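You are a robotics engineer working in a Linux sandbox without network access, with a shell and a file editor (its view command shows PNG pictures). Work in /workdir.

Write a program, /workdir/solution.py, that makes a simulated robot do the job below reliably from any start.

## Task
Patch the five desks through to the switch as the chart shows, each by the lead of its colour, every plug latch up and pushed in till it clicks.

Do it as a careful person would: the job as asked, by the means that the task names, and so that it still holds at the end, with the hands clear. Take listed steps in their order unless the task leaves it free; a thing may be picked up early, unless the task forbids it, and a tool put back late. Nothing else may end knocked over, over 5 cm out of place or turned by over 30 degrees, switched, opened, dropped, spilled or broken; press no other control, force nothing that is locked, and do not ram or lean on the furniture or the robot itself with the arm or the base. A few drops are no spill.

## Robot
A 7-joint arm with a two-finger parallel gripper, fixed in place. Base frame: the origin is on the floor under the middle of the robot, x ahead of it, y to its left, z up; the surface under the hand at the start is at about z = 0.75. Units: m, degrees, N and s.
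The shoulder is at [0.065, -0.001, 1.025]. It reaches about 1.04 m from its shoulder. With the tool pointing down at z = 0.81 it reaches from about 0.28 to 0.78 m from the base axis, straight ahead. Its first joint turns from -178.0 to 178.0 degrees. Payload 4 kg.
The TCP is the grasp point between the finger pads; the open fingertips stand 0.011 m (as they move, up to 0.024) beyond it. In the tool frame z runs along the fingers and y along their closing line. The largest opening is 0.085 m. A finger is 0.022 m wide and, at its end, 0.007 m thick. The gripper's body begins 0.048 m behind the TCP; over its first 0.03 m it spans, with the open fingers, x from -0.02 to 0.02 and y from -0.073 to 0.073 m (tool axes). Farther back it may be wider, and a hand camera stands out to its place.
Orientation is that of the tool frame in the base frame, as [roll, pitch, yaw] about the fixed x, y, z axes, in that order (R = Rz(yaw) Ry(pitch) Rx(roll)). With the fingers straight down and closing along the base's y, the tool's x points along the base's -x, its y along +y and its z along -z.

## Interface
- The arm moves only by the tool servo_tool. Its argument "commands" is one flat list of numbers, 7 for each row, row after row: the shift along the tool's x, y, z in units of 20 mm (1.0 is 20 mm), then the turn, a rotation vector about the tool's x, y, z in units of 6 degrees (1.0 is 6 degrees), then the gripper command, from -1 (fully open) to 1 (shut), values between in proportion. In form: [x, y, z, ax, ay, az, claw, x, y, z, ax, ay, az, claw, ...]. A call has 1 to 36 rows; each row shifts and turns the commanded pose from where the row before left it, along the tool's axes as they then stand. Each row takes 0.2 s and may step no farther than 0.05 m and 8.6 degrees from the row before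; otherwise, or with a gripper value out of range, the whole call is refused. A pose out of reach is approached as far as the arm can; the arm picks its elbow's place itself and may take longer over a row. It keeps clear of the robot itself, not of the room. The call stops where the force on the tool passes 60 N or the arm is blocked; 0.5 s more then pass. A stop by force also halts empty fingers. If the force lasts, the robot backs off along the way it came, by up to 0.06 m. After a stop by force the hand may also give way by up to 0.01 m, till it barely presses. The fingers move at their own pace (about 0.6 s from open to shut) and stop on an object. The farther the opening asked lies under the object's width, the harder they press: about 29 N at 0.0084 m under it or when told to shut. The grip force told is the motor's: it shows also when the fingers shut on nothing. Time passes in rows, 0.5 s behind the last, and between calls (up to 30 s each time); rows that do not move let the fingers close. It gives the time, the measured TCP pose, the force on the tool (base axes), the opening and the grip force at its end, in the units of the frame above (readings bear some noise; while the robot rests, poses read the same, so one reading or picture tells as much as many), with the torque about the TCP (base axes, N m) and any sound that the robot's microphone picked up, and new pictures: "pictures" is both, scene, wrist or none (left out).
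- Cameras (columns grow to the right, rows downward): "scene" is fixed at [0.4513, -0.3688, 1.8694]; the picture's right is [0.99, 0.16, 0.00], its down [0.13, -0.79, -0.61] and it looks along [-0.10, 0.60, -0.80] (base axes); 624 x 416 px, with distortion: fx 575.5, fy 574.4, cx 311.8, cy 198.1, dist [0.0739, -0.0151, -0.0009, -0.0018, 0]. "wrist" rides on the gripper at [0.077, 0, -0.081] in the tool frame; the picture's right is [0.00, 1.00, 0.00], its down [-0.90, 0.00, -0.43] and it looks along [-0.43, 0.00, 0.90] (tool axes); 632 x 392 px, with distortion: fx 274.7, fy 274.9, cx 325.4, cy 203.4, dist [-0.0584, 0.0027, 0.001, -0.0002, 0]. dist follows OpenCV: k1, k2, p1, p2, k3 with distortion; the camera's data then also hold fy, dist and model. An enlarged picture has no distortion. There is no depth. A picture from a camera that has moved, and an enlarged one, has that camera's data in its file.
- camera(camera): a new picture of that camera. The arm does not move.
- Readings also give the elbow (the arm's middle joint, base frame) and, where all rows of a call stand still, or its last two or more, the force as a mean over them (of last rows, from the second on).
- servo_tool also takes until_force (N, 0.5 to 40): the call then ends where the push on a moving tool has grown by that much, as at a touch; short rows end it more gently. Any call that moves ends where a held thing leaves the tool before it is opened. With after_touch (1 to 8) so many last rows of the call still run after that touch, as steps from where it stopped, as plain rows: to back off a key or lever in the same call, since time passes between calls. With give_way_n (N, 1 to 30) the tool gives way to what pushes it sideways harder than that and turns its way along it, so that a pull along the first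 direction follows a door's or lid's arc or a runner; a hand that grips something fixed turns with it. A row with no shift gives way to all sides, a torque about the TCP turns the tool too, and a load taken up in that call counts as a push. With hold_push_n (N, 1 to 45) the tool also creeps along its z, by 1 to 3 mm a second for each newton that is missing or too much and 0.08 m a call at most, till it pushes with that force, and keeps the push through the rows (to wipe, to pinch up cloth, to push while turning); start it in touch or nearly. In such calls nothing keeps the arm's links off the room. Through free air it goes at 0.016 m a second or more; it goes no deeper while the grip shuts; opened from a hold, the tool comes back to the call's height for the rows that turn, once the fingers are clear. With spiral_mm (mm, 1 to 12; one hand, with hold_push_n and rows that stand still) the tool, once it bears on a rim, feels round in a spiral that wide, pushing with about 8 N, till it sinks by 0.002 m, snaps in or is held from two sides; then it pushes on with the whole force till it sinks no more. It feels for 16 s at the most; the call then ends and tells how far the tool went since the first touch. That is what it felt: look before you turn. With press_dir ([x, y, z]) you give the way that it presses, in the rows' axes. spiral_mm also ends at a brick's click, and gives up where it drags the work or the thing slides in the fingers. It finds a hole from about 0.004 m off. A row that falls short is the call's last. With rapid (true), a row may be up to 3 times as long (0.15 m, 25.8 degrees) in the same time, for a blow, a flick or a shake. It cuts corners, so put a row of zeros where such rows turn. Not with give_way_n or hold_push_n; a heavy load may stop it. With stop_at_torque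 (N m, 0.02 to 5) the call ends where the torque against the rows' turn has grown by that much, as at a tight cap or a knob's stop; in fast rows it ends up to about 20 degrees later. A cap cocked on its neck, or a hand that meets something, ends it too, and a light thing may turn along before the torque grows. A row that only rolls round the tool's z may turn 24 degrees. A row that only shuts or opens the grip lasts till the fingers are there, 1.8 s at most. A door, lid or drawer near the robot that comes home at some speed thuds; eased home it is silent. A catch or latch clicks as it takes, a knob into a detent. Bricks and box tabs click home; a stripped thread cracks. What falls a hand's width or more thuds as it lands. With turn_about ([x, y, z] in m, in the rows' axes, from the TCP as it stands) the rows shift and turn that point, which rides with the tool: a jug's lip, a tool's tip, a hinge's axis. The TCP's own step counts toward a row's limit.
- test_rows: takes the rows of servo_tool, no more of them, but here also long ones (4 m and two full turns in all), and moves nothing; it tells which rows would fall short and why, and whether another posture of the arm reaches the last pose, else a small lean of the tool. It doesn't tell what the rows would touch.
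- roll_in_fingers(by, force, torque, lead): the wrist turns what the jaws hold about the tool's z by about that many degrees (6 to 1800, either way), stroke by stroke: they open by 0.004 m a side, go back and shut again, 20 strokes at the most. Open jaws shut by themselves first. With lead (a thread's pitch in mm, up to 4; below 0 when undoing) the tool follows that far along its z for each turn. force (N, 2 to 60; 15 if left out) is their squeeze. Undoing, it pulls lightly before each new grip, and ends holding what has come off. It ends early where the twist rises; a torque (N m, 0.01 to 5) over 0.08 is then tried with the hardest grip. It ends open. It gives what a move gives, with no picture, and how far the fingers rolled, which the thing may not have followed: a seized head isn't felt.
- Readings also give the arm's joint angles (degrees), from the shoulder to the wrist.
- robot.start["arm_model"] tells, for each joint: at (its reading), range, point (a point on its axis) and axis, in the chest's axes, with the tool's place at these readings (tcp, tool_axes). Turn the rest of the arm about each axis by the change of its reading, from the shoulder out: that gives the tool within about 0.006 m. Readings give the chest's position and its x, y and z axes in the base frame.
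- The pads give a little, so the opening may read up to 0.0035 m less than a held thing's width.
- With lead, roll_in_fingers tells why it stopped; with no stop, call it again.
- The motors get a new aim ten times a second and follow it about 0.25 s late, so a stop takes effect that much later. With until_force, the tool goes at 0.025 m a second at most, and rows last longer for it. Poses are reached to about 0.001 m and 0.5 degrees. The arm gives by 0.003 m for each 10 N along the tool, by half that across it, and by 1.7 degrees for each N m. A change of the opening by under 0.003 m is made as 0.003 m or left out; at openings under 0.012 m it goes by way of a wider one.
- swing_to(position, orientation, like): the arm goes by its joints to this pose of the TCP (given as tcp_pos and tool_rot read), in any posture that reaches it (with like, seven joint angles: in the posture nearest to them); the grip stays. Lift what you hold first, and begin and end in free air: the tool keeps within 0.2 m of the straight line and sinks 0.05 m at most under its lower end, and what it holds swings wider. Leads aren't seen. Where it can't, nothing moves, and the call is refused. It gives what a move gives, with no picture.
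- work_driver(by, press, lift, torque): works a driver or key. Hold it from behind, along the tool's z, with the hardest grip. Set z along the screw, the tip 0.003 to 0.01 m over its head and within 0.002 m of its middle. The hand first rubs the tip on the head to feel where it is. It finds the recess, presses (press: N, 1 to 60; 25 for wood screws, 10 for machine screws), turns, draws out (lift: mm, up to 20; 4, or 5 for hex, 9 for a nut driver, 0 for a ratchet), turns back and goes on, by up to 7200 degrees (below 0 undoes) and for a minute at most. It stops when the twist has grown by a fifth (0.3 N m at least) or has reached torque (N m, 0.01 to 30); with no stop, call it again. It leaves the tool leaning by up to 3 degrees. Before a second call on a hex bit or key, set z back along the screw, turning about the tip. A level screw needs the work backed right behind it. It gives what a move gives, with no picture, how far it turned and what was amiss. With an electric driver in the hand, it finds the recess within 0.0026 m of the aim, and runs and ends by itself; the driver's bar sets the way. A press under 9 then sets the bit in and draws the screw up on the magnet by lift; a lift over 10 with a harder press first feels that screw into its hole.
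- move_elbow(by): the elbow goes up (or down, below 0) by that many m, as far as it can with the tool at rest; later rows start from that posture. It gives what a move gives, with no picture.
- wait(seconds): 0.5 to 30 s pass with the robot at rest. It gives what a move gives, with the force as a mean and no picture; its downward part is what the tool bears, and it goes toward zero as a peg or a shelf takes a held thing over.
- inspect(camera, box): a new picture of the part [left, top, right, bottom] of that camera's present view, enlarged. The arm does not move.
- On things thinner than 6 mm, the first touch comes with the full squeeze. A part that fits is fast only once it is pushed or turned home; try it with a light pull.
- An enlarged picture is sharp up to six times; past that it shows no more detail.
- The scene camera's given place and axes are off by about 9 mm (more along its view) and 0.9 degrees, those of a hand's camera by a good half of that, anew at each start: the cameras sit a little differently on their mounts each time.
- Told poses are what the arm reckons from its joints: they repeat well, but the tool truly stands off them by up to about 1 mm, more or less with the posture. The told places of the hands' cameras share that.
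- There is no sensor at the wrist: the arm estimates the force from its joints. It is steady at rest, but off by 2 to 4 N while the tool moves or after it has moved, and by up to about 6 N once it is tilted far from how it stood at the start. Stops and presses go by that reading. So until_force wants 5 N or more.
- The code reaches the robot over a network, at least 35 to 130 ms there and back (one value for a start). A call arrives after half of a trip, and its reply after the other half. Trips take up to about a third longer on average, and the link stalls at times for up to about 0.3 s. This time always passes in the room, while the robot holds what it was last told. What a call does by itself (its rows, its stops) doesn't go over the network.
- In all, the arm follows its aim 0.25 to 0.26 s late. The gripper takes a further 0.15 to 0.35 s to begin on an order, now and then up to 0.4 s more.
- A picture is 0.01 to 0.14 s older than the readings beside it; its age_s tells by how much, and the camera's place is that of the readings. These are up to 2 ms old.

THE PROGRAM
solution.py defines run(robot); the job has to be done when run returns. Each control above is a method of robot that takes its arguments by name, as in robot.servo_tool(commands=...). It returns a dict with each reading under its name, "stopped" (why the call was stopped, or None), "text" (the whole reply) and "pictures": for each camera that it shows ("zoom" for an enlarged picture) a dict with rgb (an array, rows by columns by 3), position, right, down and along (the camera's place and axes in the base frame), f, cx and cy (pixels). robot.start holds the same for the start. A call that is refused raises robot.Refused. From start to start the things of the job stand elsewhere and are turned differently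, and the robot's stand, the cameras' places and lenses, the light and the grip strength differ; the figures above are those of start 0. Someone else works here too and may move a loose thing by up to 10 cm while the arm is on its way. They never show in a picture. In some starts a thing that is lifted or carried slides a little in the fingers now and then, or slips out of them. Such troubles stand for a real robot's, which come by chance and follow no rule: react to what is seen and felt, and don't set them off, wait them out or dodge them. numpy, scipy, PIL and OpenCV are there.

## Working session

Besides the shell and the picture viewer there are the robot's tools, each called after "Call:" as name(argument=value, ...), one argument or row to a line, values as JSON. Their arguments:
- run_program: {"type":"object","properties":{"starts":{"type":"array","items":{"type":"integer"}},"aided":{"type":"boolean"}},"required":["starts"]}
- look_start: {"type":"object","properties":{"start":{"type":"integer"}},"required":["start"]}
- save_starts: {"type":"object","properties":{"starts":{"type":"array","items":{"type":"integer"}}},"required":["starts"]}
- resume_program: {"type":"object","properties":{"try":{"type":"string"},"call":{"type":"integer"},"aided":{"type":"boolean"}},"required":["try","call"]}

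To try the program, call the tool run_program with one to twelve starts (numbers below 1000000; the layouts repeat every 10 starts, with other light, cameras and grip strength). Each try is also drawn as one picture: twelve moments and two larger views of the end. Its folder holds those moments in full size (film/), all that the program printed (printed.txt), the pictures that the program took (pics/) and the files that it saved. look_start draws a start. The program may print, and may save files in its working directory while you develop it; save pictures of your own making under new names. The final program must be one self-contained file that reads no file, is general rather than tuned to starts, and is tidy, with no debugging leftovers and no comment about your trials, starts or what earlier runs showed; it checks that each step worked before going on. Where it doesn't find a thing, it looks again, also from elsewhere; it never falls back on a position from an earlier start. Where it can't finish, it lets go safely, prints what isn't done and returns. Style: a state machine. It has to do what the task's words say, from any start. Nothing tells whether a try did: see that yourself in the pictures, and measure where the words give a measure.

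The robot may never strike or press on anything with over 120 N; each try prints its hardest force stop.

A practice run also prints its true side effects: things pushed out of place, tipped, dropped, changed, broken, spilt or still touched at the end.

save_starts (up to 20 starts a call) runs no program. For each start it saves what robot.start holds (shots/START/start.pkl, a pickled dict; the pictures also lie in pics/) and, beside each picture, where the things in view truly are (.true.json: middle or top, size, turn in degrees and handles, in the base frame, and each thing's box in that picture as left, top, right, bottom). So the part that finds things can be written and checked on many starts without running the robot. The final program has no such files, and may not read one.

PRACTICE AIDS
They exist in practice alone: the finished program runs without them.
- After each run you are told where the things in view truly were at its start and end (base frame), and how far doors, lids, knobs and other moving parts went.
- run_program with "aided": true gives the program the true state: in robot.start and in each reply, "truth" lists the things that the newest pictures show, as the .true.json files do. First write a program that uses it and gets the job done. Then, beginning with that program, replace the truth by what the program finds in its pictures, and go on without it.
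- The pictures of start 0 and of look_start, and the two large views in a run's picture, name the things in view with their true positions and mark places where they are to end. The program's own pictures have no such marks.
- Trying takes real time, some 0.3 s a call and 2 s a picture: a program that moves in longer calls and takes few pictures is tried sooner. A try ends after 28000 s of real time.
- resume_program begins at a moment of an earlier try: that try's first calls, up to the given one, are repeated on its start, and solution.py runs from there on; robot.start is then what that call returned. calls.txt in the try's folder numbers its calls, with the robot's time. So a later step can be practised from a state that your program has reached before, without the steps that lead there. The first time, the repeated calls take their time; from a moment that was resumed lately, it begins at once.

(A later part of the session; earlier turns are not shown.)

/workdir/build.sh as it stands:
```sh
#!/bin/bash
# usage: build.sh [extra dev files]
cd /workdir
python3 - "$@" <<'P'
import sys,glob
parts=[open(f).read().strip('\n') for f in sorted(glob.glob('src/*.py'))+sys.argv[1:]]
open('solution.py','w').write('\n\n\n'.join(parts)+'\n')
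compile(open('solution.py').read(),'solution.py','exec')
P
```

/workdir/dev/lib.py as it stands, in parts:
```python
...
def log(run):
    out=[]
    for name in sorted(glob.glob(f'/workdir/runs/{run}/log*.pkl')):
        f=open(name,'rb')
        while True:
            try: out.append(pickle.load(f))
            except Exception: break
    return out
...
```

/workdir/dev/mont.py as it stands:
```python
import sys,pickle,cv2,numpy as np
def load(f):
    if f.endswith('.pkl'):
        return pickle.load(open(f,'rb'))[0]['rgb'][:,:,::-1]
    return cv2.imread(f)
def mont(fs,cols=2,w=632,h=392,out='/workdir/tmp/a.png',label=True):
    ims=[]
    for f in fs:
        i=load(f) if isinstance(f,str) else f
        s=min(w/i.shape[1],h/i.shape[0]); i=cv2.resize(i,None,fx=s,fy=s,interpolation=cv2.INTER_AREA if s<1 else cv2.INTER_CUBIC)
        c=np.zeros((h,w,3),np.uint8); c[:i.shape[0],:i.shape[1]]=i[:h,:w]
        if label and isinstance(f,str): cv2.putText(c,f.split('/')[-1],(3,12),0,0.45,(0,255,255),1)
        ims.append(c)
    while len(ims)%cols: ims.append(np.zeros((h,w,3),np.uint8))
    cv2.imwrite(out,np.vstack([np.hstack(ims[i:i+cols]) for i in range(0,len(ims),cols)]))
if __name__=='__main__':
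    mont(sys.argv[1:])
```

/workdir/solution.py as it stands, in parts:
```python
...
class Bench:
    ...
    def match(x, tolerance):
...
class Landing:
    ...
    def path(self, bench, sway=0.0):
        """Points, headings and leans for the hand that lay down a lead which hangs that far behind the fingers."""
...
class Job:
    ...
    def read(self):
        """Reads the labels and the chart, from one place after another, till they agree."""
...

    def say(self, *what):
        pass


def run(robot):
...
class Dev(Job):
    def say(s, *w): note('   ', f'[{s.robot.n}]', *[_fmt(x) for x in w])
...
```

```bash
cd /workdir && sed -n '/^\[180\]/,/^\[208\]/p' runs/033_start261/notes.txt | cut -c1-150; cat dev/t14.py; cat src/c_cam.py src/d_box.py src/e_read.py
```

```text
[180] t=435 INSPECT red lead in 4 P2(0.5115,0.2756,0.7559 y-50.0 p0.0 r0.0 s0.94)
    [182] near P2(0.5087,0.2771,0.7563 y-48.2 p0.4 r0.5 s0.75) notch 0.0004 covered False G(gap22 roll0 run0)
        truth-est [-1.6  1.1  3.7] yaw -0.8 tilt 77 q [  11   44  -28   82 -158  -60  -94]
    [186] touched -0.0007
    [188] shut 0.0139 [0.0001 0.0003 0.0004]
    [189] pinned True
    [189] detour
    [191] carried [-0.8488  0.4238 -0.9   ] 0.0139
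    [192] align P2(0.6003,0.3386,0.7828 y44.6 p11.8 r0.2 s0.77) [ 1.  -0.   2.9] True [ 0.  -0.1  0. ] 0.0000
        truth-est [-1.3  0.6  1.7] yaw 0.2 tilt 77 q [  14   66  -47   58 -136  -72  -10]
    [194] met 0.0092
    [195] pressed 17 0.0103 [-17.2   0.9   2.3] 
    [196] pressed 24 0.0116 [-23.1   2.4   3.8] 
    [197] pressed 31 0.0126 [-30.5   3.6   6. ] 
    [198] pressed 38 0.0129 [-32.    6.6   9.2] 
    [199] home 0.0166 [-28.5   2.    5.2]
    [204] seat P2(0.6234,0.3604,0.7799 y44.7 p0.0 r0.0 s0.51) [-0.0436 -0.1982 -0.0078] 0.0020
    [208] order 3 1 4 [0.0, 0.0, 0.0] [0.0, 0.0, 0.0] [(0, set()), (1, set()), (2, {3}), (3, set()), (4, set())]
[208] t=497 INSPECT green lead in 3 P3(0.2925,0.4469,0.7559 y-70.0 p0.0 r0.0 s0.91)
# depth of all seated plugs by the truth, whenever it changes
exec(open('/workdir/dev/lib.py').read())
run=sys.argv[1];m,B,pal=cal(run);old={}
for p in pics(run):
    for t in p['truth'] or []:
        if 'plug' in t['name'] and t['centre'][2]>0.775 and t['centre'][2]<0.785:
            c=np.array(t['centre'])
            for b,box in enumerate(B):
                for k in range(6):
                    d=(c-box.port(k))@box.axes*1e3
                    if abs(d[1])<5 and -30<d[0]<0:
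                        key=(t['name'],b,k)
                        if abs(old.get(key,99)-d[0])>0.3: print(p['n'],key,d.round(1));old[key]=d[0]
class View:
    """An undistorted picture with its camera; `mount` corrects the camera's told place."""

    def __init__(self, picture, mount):
        self.picture = picture
        self.rgb = np.asarray(picture["rgb"], np.float32)
        told = np.column_stack([picture["right"], picture["down"], picture["along"]])
        self.told = np.array(picture["position"], float), told
        self.f, self.centre = picture["f"], np.array([picture["cx"], picture["cy"]])
        self.remount(mount)

    def remount(self, mount):
        pos, axes = self.told
        self.pos, self.axes = pos + axes @ mount[:3], axes @ Rotation.from_rotvec(mount[3:]).as_matrix()

    def project(self, points):
        local = (np.asarray(points) - self.pos) @ self.axes
        return self.centre + self.f * local[..., :2] / np.maximum(local[..., 2:], 1e-3)

    def shows(self, points, margin=0):
        pixels = self.project(points)
        return ((pixels >= margin) & (pixels <= np.array(self.rgb.shape[1::-1]) - 1 - margin)).all(-1)

    def rays(self, pixels):
        flat = (np.asarray(pixels, float) - self.centre) / self.f
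        return np.concatenate([flat, np.ones_like(flat[..., :1])], -1) @ self.axes.T

    def on_level(self, pixels, z):
        rays = self.rays(pixels)
        return self.pos + rays * (z - self.pos[2]) / np.minimum(rays[..., 2:], -1e-3)

    def sample(self, points, image=None):
        """The picture's values at a grid of points; zero where they lie outside it."""
        pixels = self.project(points).astype(np.float32)
        return cv2.remap(self.rgb if image is None else image, pixels[..., 0], pixels[..., 1], cv2.INTER_LINEAR)


def grid(origin, across, xs, down, ys):
    return origin + np.asarray(xs)[None, :, None] * across + np.asarray(ys)[:, None, None] * down


class Eye:
    """The wrist camera."""

    def __init__(self, robot, arm):
        self.robot, self.arm = robot, arm
        self.mount = np.zeros(6)
        first = robot.start["pictures"]["wrist"]
        told = View(first, self.mount)
        self.offset, self.turn = arm.axes.T @ (told.pos - arm.pos), arm.axes.T @ told.axes
        self.f, self.centre, self.k1 = told.f, told.centre, first.get("dist", [0])[0]
        self.size = np.array(told.rgb.shape[1::-1])

    def shoot(self, points=None, margin=6):
        """A picture, enlarged to just hold the points."""
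        corner, span = np.zeros(2), self.size
        if points is not None:
            pos, axes = self.arm.pos + self.arm.axes @ self.offset, self.arm.axes @ self.turn
            local = (np.reshape(points, (-1, 3)) - pos) @ axes - self.mount[:3]
            local = local @ Rotation.from_rotvec(self.mount[3:]).as_matrix()
            flat = np.clip(local[:, :2] / np.maximum(local[:, 2:], 1e-3), -1.4, 1.4)
            pixels = self.centre + self.f * flat * (1 + self.k1 * (flat ** 2).sum(1, keepdims=True))
            low, high = pixels.min(0) - margin, pixels.max(0) + margin
            span = self.size * np.clip(((high - low) / self.size).max(), 1 / 6, 1)
            corner = np.clip((low + high - span) / 2, 0, self.size - span)
        reply = self.robot.inspect(camera="wrist", box=[int(v) for v in (*corner, *(corner + span))])
        return View(reply["pictures"]["zoom"], self.mount)

    def stance(self, point, heading, lean, distance, slant=15.0):
        """The hand's place, heading and lean that have the camera `distance` from the point, seeing
        it `slant` degrees ahead of the fingers' line."""
        sight = tool_axes(heading, lean + slant)[:, 2]
        return point - sight * distance - tool_axes(heading, lean) @ self.offset, heading, lean

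    def face(self, *stance):
        self.arm.travel(*self.stance(*stance))


def edge_between(profiles, steps):
    """Where each profile falls most steeply."""
    fall = -np.diff(profiles, axis=-1)
    weight = np.clip(fall - 0.4 * fall.max(-1, keepdims=True), 0, None) ** 2 + 1e-12
    return (weight * (steps[1:] + steps[:-1]) / 2).sum(-1) / weight.sum(-1)


def sharpen_quad(grey, quad):
    """Moves the sides of a bright quadrilateral onto its edges, finer than a pixel."""
    along, steps, sides = np.linspace(0.18, 0.82, 15), np.linspace(-2.5, 2.5, 21), []
    for a, b in zip(quad, np.roll(quad, -1, 0)):
        out = unit([b[1] - a[1], a[0] - b[0]])
        out *= np.sign(out @ (a - quad.mean(0)))
        at = grid(a, out, steps, b - a, along)
        shift = edge_between(ndimage.map_coordinates(grey, [at[..., 1], at[..., 0]], order=1, mode="nearest"), steps)
        slope, first = np.polyfit(along, shift, 1)
        sides.append(np.cross([*(a + first * out), 1], [*(b + (first + slope) * out), 1]))
    corners = np.cross(np.roll(sides, 1, 0), sides)
    return corners[:, :2] / corners[:, 2:]


def bright_quads(view):
    """Bright four-sided patches on a darker ground, such as labels and jack frames."""
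    grey = cv2.GaussianBlur(view.rgb.mean(2), (0, 0), 0.7)
    found = []
    for level in np.geomspace(16, 220, 20):
        outlines, tree = cv2.findContours((grey > level).astype(np.uint8), cv2.RETR_CCOMP, cv2.CHAIN_APPROX_SIMPLE)
        for k, outline in enumerate(outlines):
            area = cv2.contourArea(outline)
            if tree[0][k][3] >= 0 or not 80 < area < 30000:
                continue
            hull = cv2.convexHull(outline)
            if len(hull) < 4 or area < 0.8 * cv2.contourArea(hull):
                continue
            quad = cv2.approxPolyN(hull, 4).reshape(-1, 2).astype(np.float32)
            if len(quad) != 4 or cv2.contourArea(hull) < 0.88 * cv2.contourArea(quad):
                continue
            if quad.min() < 3 or (quad.max(0) > np.array(grey.shape[::-1]) - 4).any():
                continue
            if np.linalg.norm(quad - np.roll(quad, 1, 0), axis=1).min() < 5:
                continue
            if not any(np.abs(quad[:, None] - old).max(2).min(1).max() < 3 for old in found):
                found.append(sharpen_quad(grey, sharpen_quad(grey, quad.astype(float))))
    return found


@dataclass(eq=False)
class Box:
    """A row of jacks.  `foot` is the middle of its front's lower edge; plugs go in along `heading`."""
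    foot: np.ndarray
    heading: float
    names: list = field(default_factory=list)

    @property
    def axes(self):
        return level_axes(self.heading)

    def port(self, index, height=JACK_HEIGHT, back=0.0):
        return self.foot + self.axes @ [back, ((PORTS - 1) / 2 - index) * PITCH, height]

    def marks(self):
        """The corners of its jack frames and labels."""
        ahead, left, _ = self.axes.T
        frames = [rectangle(self.port(i, FRAME_HEIGHT), left * FRAME_SIZE[0] / 2, UP * FRAME_SIZE[1] / 2)
                  for i in range(PORTS)]
        labels = [rectangle(self.port(i, BOX_HEIGHT, LABEL_BACK), left * LABEL_SIZE[0] / 2, ahead * LABEL_SIZE[1] / 2)
                  for i in range(PORTS)]
        return np.array(frames + labels)

    def corners(self):
        ahead, left, _ = self.axes.T
        base = rectangle(self.foot + ahead * BOX_DEPTH / 2, ahead * BOX_DEPTH / 2, left * BOX_WIDTH / 2)
        return np.vstack([base, base + UP * BOX_HEIGHT])

    def distance(self, points):
        """From its outline, seen from above; below zero inside."""
        local = (np.asarray(points) - self.foot) @ self.axes
        return np.maximum(np.abs(local[..., 0] - BOX_DEPTH / 2) - BOX_DEPTH / 2, np.abs(local[..., 1]) - BOX_WIDTH / 2)


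@dataclass
class Bench:
    """The left and the right box, and the depth of the table in front of them."""
    boxes: list
    depth: float = 0.3

    def __post_init__(self):
        self.middle = (self.boxes[0].foot + self.boxes[1].foot) / 2
        self.table, self.heading, self.axes = self.middle[2], self.boxes[0].heading, self.boxes[0].axes

    def spot(self, ahead, left=0.0, up=0.0):
        return self.middle + self.axes @ [ahead, left, up]

    def above(self, point, height):
        return np.append(point[:2], self.table + height)

    def aside(self, point):
        """How far the point lies to the left of the middle."""
        return (point - self.middle) @ self.axes[:, 1]

    def room(self, point):
        return min(box.distance(point) for box in self.boxes)

    def to_edge(self, points):
        """How far the points lie inside the table's front edge."""
        return (points - self.middle) @ self.axes[:, 0] + self.depth

    def survey_table(self, view):
        """Notes where the table ends in front.  Returns its colour, which serves as the neutral one."""
        fronts = np.arange(0.05, 0.45, 2 * MM)
        points = grid(self.middle, self.axes[:, 1], np.arange(-0.3, 0.3, 5 * MM), -self.axes[:, 0], fronts)
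        colours = ndimage.median_filter(np.median(view.sample(points), 1), (9, 1))
        steps = np.abs(np.log((colours[3:] + 8) / (colours[:-3] + 8))).max(1)
        self.depth = fronts[np.argmax((steps > 0.2) & (fronts[:-3] > 0.2) | (fronts[:-3] > 0.43)) + 2]
        return np.median(colours[fronts < 0.25], 0)


def find_boxes(view):
    """Rows of six labels at the height of a box's lid."""
    spots = []
    for quad in bright_quads(view):
        corners = view.on_level(quad, TABLE_Z + BOX_HEIGHT)
        sides = np.sort(np.linalg.norm(corners - np.roll(corners, 1, 0), axis=1))
        fits = np.abs(sides / np.repeat(LABEL_SIZE[::-1], 2) - 1).max() < 0.25
        if fits and all(np.linalg.norm(corners.mean(0) - s) > 10 * MM for s in spots):
            spots.append(corners.mean(0))
    boxes = []
    for a in spots:
        for b in spots:
            if abs(np.linalg.norm(b - a) / (PITCH * (PORTS - 1)) - 1) > 0.08 or np.cross(b - a, a)[2] < 0:
                continue
            gaps = np.linalg.norm(np.linspace(a, b, PORTS)[:, None] - np.array(spots), axis=2).min(1)
            if (gaps < 5 * MM).sum() >= PORTS - 1:
                heading = bearing(b - a) + 90
                boxes.append(Box((a + b) / 2 - level_axes(heading) @ [LABEL_BACK, 0, BOX_HEIGHT], heading))
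    return boxes


def calibrate(views, boxes, mount):
    """Fits the camera's mount and the boxes' places to the frames and labels in the views; each view
    may also stand a little off its told pose.  Returns the mount, the boxes, the marks seen on each
    box and the typical miss in pixels."""
    shared = 7 + 3 * len(boxes)

    def unpack(x):
        return [Box(np.array([*x[7 + 3 * k:9 + 3 * k], x[6]]), math.degrees(x[9 + 3 * k])) for k in range(len(boxes))]

    def predict(x):
        marks = np.concatenate([box.marks() for box in unpack(x)])
        for (view, _), own in zip(views, x[shared:].reshape(-1, 6)):
            view.remount(x[:6] + own)
        return [view.project(marks) for view, _ in views]

    def match(x, tolerance):
        pairs = []
        for k, ((view, quads), marks) in enumerate(zip(views, predict(x))):
            if not quads:
                continue
            seen = np.array([np.roll(q, r, 0) for quad in quads for q in (quad, quad[::-1]) for r in range(4)])
            for j, mark in enumerate(marks):
                size = np.linalg.norm(mark[0] - mark[2])
                shift = (seen - mark).mean(1, keepdims=True)
                shape = np.abs(seen - mark - shift).max((1, 2)) / size
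                miss = np.linalg.norm(shift[:, 0], axis=1) / size + shape + 10 * (shape > 0.07)
                if miss.min() < tolerance:
                    pairs.append((k, j, seen[miss.argmin()]))
        return pairs

    def misses(x, pairs):
        marks = predict(x)
        return np.concatenate([(marks[k][j] - quad).ravel() for k, j, quad in pairs] + [np.zeros(0)])

    def residuals(x, pairs):
        seen = misses(x, pairs)
        return np.concatenate([seen / (1 + seen ** 2) ** 0.25, (x - usual) / spread])

    places = [v for box in boxes for v in (*box.foot[:2], math.radians(box.heading))]
    usual = np.array([0] * 6 + [TABLE_Z] + places + [0] * 6 * len(views))
    spread = np.array([5 * MM] * 3 + [0.009] * 3 + [MM] + [0.1] * len(places) + ([0.5 * MM] * 3 + [0.0015] * 3) * len(views))
    x = np.concatenate([mount, usual[6:]])
    for tolerance in (0.5, 0.3, 0.15):
        pairs = match(x, tolerance)
        x = least_squares(residuals, x, args=(pairs,), x_scale=MM, max_nfev=12).x
    counts = Counter(j // (2 * PORTS) for _, j, _ in pairs)
    miss = np.median(np.abs(misses(x, pairs))) if pairs else math.inf
    return x[:6], unpack(x), [counts[k] for k in range(len(boxes))], miss
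# The digits 0 to 9 in bold sans-serif type: 8 by 12 cells each, row by row, ink from 0 to 9.
DIGITS = [
    "036776303787787259611695794004967830038788300388883003887830038769400496596116942787787203677630",
    "026773004789830066489300312893000028830000288300002883000028830000289300112893115569975567777776",
    "146776414897788468511696231004970000179600015972001687300269720016962000598211117987776567777776",
    "047887414987788468511696221005960001278300278840002678620001159634100298785105985987799514788741",
    "000178500005996000287960006839600284296016712960383029607722496288888997444459740000296000002850",
    "477777735975555269400000694011006966764179877884454116960000039822100398674116975986798315787630",
    "026877411797778349711453694000007834553079887873797226967940038769400288586115972787798403578741",
    "677777766777779711111595000027720001684000038710001694000038720000696000017940000288300003772000",
    "136776413885588469500596695005963873378304887850377447736940049789300288794004974885578514777641",
    "147776304886687279511695883004978830049769623798378777980245338711100496464127943886797114777620",
]
DIGIT_SHAPES = np.array([[float(c) for c in digit] for digit in DIGITS])


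def glyphs(patch):
    """The dark signs in a strip of light paper, left to right, as 8 by 12 cells of ink."""
    grey = cv2.GaussianBlur(patch.mean(2), (0, 0), 0.8)
    dark, light = np.percentile(grey, [2, 85])
    if dark > 0.65 * light:
        return []
    ink = np.clip((light - grey) / (light - dark), 0, 1)
    parts, _ = ndimage.label(ink > 0.55)
    signs = []
    for rows, columns in ndimage.find_objects(parts):
        height, width = rows.stop - rows.start, columns.stop - columns.start
        if height > 0.35 * len(grey) and columns.start > 0 and columns.stop < grey.shape[1]:
            cuts = np.linspace(columns.start, columns.stop, max(1, round(width / height / 0.76)) + 1).round().astype(int)
            signs += [(a, ink[rows, a:b]) for a, b in zip(cuts, cuts[1:])]
    return [cv2.resize(sign, (8, 12), interpolation=cv2.INTER_AREA).ravel() for _, sign in sorted(signs, key=lambda s: s[0])]


def read_number(patch):
    """The number in the patch, or None if a sign is unclear."""
    text = ""
    for glyph in glyphs(patch):
        likeness = np.corrcoef(glyph, DIGIT_SHAPES)[0, 1:]
        second, best = np.sort(likeness)[-2:]
        if not (best > 0.8 and best > second + 0.03):
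            return None
        text += str(likeness.argmax())
    return text or None


def label_patch(view, box, index):
    ahead, left, _ = box.axes.T
    points = grid(box.port(index, BOX_HEIGHT, LABEL_BACK), -left, np.arange(-16, 16, 0.2) * MM,
                  -ahead, np.arange(-10, 10, 0.2) * MM)
    return view.sample(points) if view.shows(points).all() else None


def read_labels(views, box):
    """The number on each port's label, by the vote of the views; None where it can't be read."""
    names = []
    for index in range(PORTS):
        patches = [label_patch(view, box, index) for view in views]
        votes = Counter(filter(None, (read_number(p) for p in patches if p is not None)))
        names.append(votes.most_common(1)[0][0] if votes else None)
    return names


def colour_of(rgb, white):
    """Hue in degrees, saturation and chroma, with `white` as the neutral."""
    hsv = cv2.cvtColor(np.float32(rgb / white), cv2.COLOR_RGB2HSV)
    return hsv[..., 0], hsv[..., 1], hsv[..., 1] * hsv[..., 2]


def colour_name(hue):
    names = {0: "red", 24: "orange", 50: "yellow", 135: "green", 220: "blue", 285: "purple"}
    return names[min(names, key=lambda h: abs(wrap(h - hue)))]


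def chart_bars(view, white, boxes):
    """The leads drawn on the chart, top row first: the two ends in the picture, and the hue."""
    rgb = cv2.GaussianBlur(view.rgb, (0, 0), 1.0)
    hue, saturation, chroma = colour_of(rgb, white)
    parts, _ = ndimage.label((saturation > 0.35) & (chroma > 0.1))
    bars = []
    for k, window in enumerate(ndimage.find_objects(parts), 1):
        pixels = np.argwhere(parts[window] == k)[:, ::-1] + [window[1].start, window[0].start]
        if len(pixels) < 250:
            continue
        middle = pixels.mean(0)
        way = np.linalg.eigh(np.cov(pixels.T))[1][:, 1]
        way *= np.sign(view.axes[:, :2] @ way @ -boxes[0].axes[:, 1])
        along, across = (pixels - middle) @ way, (pixels - middle) @ [-way[1], way[0]]
        behind = (view.on_level(middle, TABLE_Z + BOX_HEIGHT) - boxes[0].foot) @ boxes[0].axes[:, 0] > BOX_DEPTH
        ends = middle + np.outer([along.min(), along.max()], way)
        whole = (ends > 4).all() and (ends < np.array(parts.shape[::-1]) - 5).all()
        if behind and whole and np.ptp(along) > 5 * np.ptp(across):
            turns = np.exp(1j * np.radians(hue[pixels[:, 1], pixels[:, 0]]))
            bars.append((ends, math.degrees(np.angle(turns.mean())) % 360))
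    if not bars:
        return []
    lengths = np.array([np.linalg.norm(ends[1] - ends[0]) for ends, _ in bars])
    bars = [bar for bar, length in zip(bars, lengths) if abs(length / np.median(lengths) - 1) < 0.2]
    return sorted(bars, key=lambda bar: -unit(view.rays(bar[0].mean(0)))[2])


def chart_patches(view, bars):
    """For each bar, the strips of the chart to its left and right."""
    flat = np.array([[x, 50 * row + 27] for row in range(len(bars)) for x in (160, 440)], np.float32)
    warp, _ = cv2.findHomography(np.concatenate([ends for ends, _ in bars]).astype(np.float32), flat)
    sheet = cv2.warpPerspective(view.rgb, warp, (600, 50 * len(bars)), borderMode=cv2.BORDER_REPLICATE)
    return [(sheet[50 * row + 2:50 * row + 48, 25:152], sheet[50 * row + 2:50 * row + 48, 448:555])
            for row in range(len(bars))]


def read_chart(view, white, boxes):
    """The chart's rows: the desk, the lead's hue, the switch port."""
    bars = chart_bars(view, white, boxes)
    if len(bars) < 3:
        return []
    return [(read_number(left), hue, read_number(right)) for (_, hue), (left, right) in zip(bars, chart_patches(view, bars))]
```

```bash
cd /workdir && cat > /tmp/q.py <<'EOF'
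exec(open('/workdir/dev/lib.py').read())
import os
for run in sorted(glob.glob('/workdir/runs/033*')):
    run=os.path.basename(run)
    H=[(r[0],str(r[4].get('heard'))) for r in log(run) if r[4].get('heard')]
    print(run[-3:],sum('snap' in h for _,h in H),[x for x in H if 'snap' not in x[1]],[n for n,h in H] if run[-3:]=='261' else '')
EOF
python3 /tmp/q.py
cat > final.sh <<'EOF'
#!/bin/bash
# clean build
cd /workdir; ./build.sh
python3 - <<'P'
import re
s=open('solution.py').read()
s=s.replace('\n    def say(self, *what):\n        pass\n','')
s=''.join(l for l in s.splitlines(True) if not re.match(r'\s*(self\.say\(|global INFO)',l))
compile(s,'solution.py','exec');assert 'say(' not in s and 'INFO' not in s
open('solution.py','w').write(s)
P
EOF
chmod +x final.sh; ./final.sh; wc solution.py; awk 'length>120' solution.py | wc -l;  awk 'length>130' solution.py | wc -l
python3 - <<'EOF'
import ast,re,collections
s=open('/workdir/solution.py').read();t=ast.parse(s)
words=collections.Counter(re.findall(r'\w+',s))
for n in ast.walk(t):
    if isinstance(n,(ast.FunctionDef,ast.ClassDef)) and words[n.name]<2 and n.name.upper() not in words: print('unused def',n.name)
    if isinstance(n,ast.FunctionDef):
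        st={x.id for x in ast.walk(n) if isinstance(x,ast.Name) and isinstance(x.ctx,ast.Store)}|{a.arg for a in n.args.args}
        ld={x.id for x in ast.walk(n) if isinstance(x,ast.Name) and isinstance(x.ctx,ast.Load)}
        if st-ld-{'_','self'}: print(n.name,st-ld-{'_','self'})
for n in t.body:
    if isinstance(n,(ast.Assign,ast.Import,ast.ImportFrom)):
        for x in ast.walk(n):
            nm=x.id if isinstance(x,ast.Name) and isinstance(x.ctx,ast.Store) else (x.asname or x.name) if isinstance(x,ast.alias) else None
            if nm and words[nm]<2: print('unused',nm)
st={x.attr for x in ast.walk(t) if isinstance(x,ast.Attribute) and isinstance(x.ctx,ast.Store)}
ld={x.attr for x in ast.walk(t) if isinstance(x,ast.Attribute) and isinstance(x.ctx,ast.Load)}
print('attrs',st-ld)
job=[n for n in t.body if getattr(n,'name','')=='Job'][0]
A=lambda n:{x.attr for x in ast.walk(n) if isinstance(x,ast.Attribute) and isinstance(x.ctx,ast.Store) and getattr(x.value,'id','')=='self'}
print(A(job)-A(job.body[0]))
EOF
awk 'length>120{print NR": "$0}' solution.py
```

```text
260 10 [] 
261 10 [] [54, 83, 122, 149, 199, 222, 279, 308, 364, 393]
262 10 [] 
263 10 [] 
264 10 [] 
265 10 [] 
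266 10 [] 
267 10 [] 
268 10 [] 
269 10 [] 
272 10 [] 
282 10 [] 
  2165  13705 110471 solution.py
54
14
unused def __post_init__
match {'view'}
attrs {'picture'}
{'plan', 'grasps', 'sight', 'others', 'plug', 'held', 'jack', 'askew', 'doubted', 'misses', 'socket', 'pairs', 'roll', 'loose', 'ends', 'move', 'hoisting', 'palette', 'pinned', 'covered', 'dip', 'bench', 'landing', 'grasp'}
478:     spread = np.array([5 * MM] * 3 + [0.009] * 3 + [MM] + [0.1] * len(places) + ([0.5 * MM] * 3 + [0.0015] * 3) * len(views))
516:             cuts = np.linspace(columns.start, columns.stop, max(1, round(width / height / 0.76)) + 1).round().astype(int)
518:     return [cv2.resize(sign, (8, 12), interpolation=cv2.INTER_AREA).ravel() for _, sign in sorted(signs, key=lambda s: s[0])]
602:     return [(read_number(left), hue, read_number(right)) for (_, hue), (left, right) in zip(bars, chart_patches(view, bars))]
746:         boots = ndimage.distance_transform_edt(ndimage.distance_transform_edt(own > 0.5) * self.cell < 6.2 * MM) * self.cell < 5 * MM
760:             scores = scores[parent] + self.lookup(ends, gain) - np.where(in_boot, 30, 3) * turn ** 2 - 100 * (in_boot > 6)
782:         cells = np.argwhere(parts == 1 + max(range(count), key=lambda k: sum(side.stop - side.start for side in windows[k])))
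784:         return half if len(half) < 13 else np.vstack([half[:-10:-1], self.trace(lead, half[-10], bearing(half[-13] - half[-9]))])
791:             near = [p for p in plugs if np.linalg.norm(p.pos[:2] - course[-2, :2]) < 25 * MM and p.axes[:, 0] @ way > 0.5
817:         """The leads whose colour shows on the plug or on that length of its cable, and HIDDEN if part of it can't be seen."""
820:         leads = self.lookup(np.vstack([points.reshape(-1, 3), plug.pos + patch(range(-22, 31), [0]) @ plug.axes.T]), self.solid)
862:         return np.min([outside(pixels, view.project(plug.pos + s @ plug.axes.T)) for s in BOOT_SHAPES], 0) * pixel + x[6]
872:     outlines, _ = cv2.findContours(cv2.morphologyEx(own, cv2.MORPH_CLOSE, np.ones((3, 3))), cv2.RETR_LIST, cv2.CHAIN_APPROX_NONE)
877:     rim = rim[(foreign[rim[:, 1], rim[:, 0]] == 0) & (rim > 0).all(1) & (rim < np.array(own.shape[::-1]) - 1).all(1)].astype(float)
953:         corners.append(top + ahead * tip + side * (NOSE[1] + edge_between(ndimage.gaussian_filter1d(profile, 2), steps)))
987:         return self.pos - level_axes(self.heading) @ [self.run_up, (self.roll - np.clip(self.roll, -15, 15)) / 6 * MM, 0]
1084:     astray = max(0, 85 * MM - bench.room(pos)) + max(0, ahead + 60 * MM) + 3 * max(0, 50 * MM - bench.to_edge(pos), abs(left) - 0.4)
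1086:     awkward = not (can_reach(pos, heading - 15) and can_reach(pos, heading + 15) and hand_is_clear(plan, grasp.pos, grasp.axes, OPEN, 12 * MM))
1109:                 or not can_reach(spot, grasp.heading) or not hand_is_clear(plan, grasp.pos, grasp.axes, grasp.gap, 3 * MM)):
1165:             best_cost, best = cost, [(grasp.pos + lift, grasp.heading), (hand + lift + unit(swung) * length / 2, heading),
1199:     return not (can_reach(pos, heading) and plan.bench.to_edge(pos) > 15 * MM and hand_is_clear(plan, grasp.pos, grasp.axes, OPEN))
1210:     return hook if on_table and can_reach(hook.pos, heading, lean) and hand_is_clear(plan, hook.pos, hook.axes, gap, 4 * MM) else None
1242:         for along, height, share in ((25, 370, 1), (0, 338, 1), (-65, 305, 1), (-155, 230, 0.8), (-235, 120, 0.4), (-275, 42, 0)):
1261:         spot = min((point for plug in plugs for point in plug.cable if np.linalg.norm(point - bend) < 15 * MM), key=facing.dot)
1285:             apart = min((np.linalg.norm(middle + bench.axes[:, 0] * 60 * MM - plug.at(TAIL)) for plug in plan.seated), default=1)
1286:             yield (np.mean([crowding(plan, image, middle + axes[:, 1] * y * MM, heading) for y in (-65, -30, 30, 65)]) * 2
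1288:                    + max(drag_of(bend, jack) for jack in jacks) / (40 * MM) + max(0, 0.16 - bench.to_edge(middle)) / (25 * MM)
1298:     """Points that take the first plug round its lead's bend to the goal, so that its cable doesn't push the bend away."""
1304:     points = [found[0] + level_axes(turn) @ start * 0.9 for turn in np.linspace(0, swing, 2 + int(abs(swing) / 50))[1:-1]]
1305:     return [bench.above(point, HOVER + 30 * MM) - bench.axes[:, 0] * max(0, bench.to_edge(point) - bench.depth) for point in points]
1323:     heading = min(bearing(axis) + 90, bearing(axis) - 90, key=lambda heading: abs(wrap(heading - bearing(bend - SHOULDER))))
1351:     return (touching + np.interp(gaps[:, :2].min(3), [16, 34], [3, 0]).sum(1) + np.interp(gaps[:, 2].min(2), [25, 50], [4, 0])
1359:     right, left = sorted(((seat.at(TAIL) - bench.middle) @ bench.axes[:, :2] for seat in seats), key=lambda tail: tail[1])
1366:     return np.interp(np.where(inside, -distance, distance) / MM, [-60, -30, 15, 55], [2.5, 6, 6, 0] if woven else [5, 5, 4, 0])
1485:             self.eye.face(SHOULDER * [1, 1, 0] + level_axes(azimuth) @ [reach, 0, TABLE_Z + BOX_HEIGHT], azimuth, lean, distance)
1516:             rows = read_chart(self.eye.shoot(rectangle(middle, left * 0.2, ahead * 0.06 + UP * 0.12)), white, self.boxes)
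1586:             self.plan = Plan(views, self.palette, bench, self.seated(), bench.spot(-0.15, side), bench.axes, (0.24, 0.62), MM)
1593:         lost = [bench.aside(plug.cable[-1]) for plugs in loose.values() for plug in plugs if len(plug.cable) * LINK < 0.58 * CABLE_LENGTH]
1627:                 own[lead] = efforts[lead] + exposed + 8 * k * bool(self.anchor(lead) or lead in self.laid_out) - 12 * k * (self.tries[lead] // 6)
1635:                     + sum(jostles[first, later][chosen[first], chosen[later]] for first, later in combinations(order, 2))), costs
1644:             exposures[first, later] = weight * exposure(self.bench, seats, np.array([siding.outline[:2] for siding in sidings[later]]), woven)
1663:             self.over[lead] = self.over[lead].union(*map(self.plan.on_top, plugs)) & self.plan.touching(lead) & set(loose)
1711:         if bend and self.hoists[lead] < MAX_HOISTS and (dragged or overturned or self.failures(plug) and not self.over[lead]):
1766:         return self.eye.stance(point, heading, lean, (self.bench.table + 0.196 - point[2]) / math.cos(math.radians(10 + lean)), 10)
1838:         self.askew = min((90, -90) if on_its_side else (0, 180), key=lambda askew: abs(wrap(grasp.roll + askew - self.roll)))
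1850:         if not self.lead_through([(self.bench.above(self.arm.aim, HOVER), self.arm.heading)], 16) or self.arm.gap < BOOT[2]:
1879:                 (anchor + left * side * 0.1 - ahead * 0.15 + UP * 0.38, arm.heading + turn / 2), (last, arm.heading + turn)]
1898:             back = bench.above(arm.aim - unit((pos - arm.aim) * [1, 1, 0]) * 0.05 - bench.axes[:, 0] * 0.03, HOVER + rise)
1928:         if abs(pitch - self.socket.lean) > 17 or not hand_is_clear(self.plan, *self.pose_at(SEATED - 4 * MM), arm.gap, 0):
2001:             paint_hull(leads, view.project(block(seat.pos, seat.axes, [NOSE[0] - SEATED, -0.03, 8 * MM], [0.06, 0.03, 0.03])), BARE)
2091:         places = bench.spot(0, bench.aside(near), BOOT[2]) + patch(-np.array(fronts), range(-126, 127, 14)) @ bench.axes.T
2099:                 risk = edge is not None and max(0, np.linalg.norm(self.chosen.pos - edge) + 0.05 - np.linalg.norm(pos - edge)) / (5 * MM)
2101:             strain = max(0, wrist @ bench.axes[:, 0] - 0.1, wrist[:2] @ unit((pos - SHOULDER)[:2]) - 0.13, 0.3 - np.linalg.norm(pos + wrist - SHOULDER))
2102:             return (crowding(self.plan, image, pos, turned) + np.linalg.norm((pos - near)[:2]) / 0.08 + abs(turned - heading) / 50
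```

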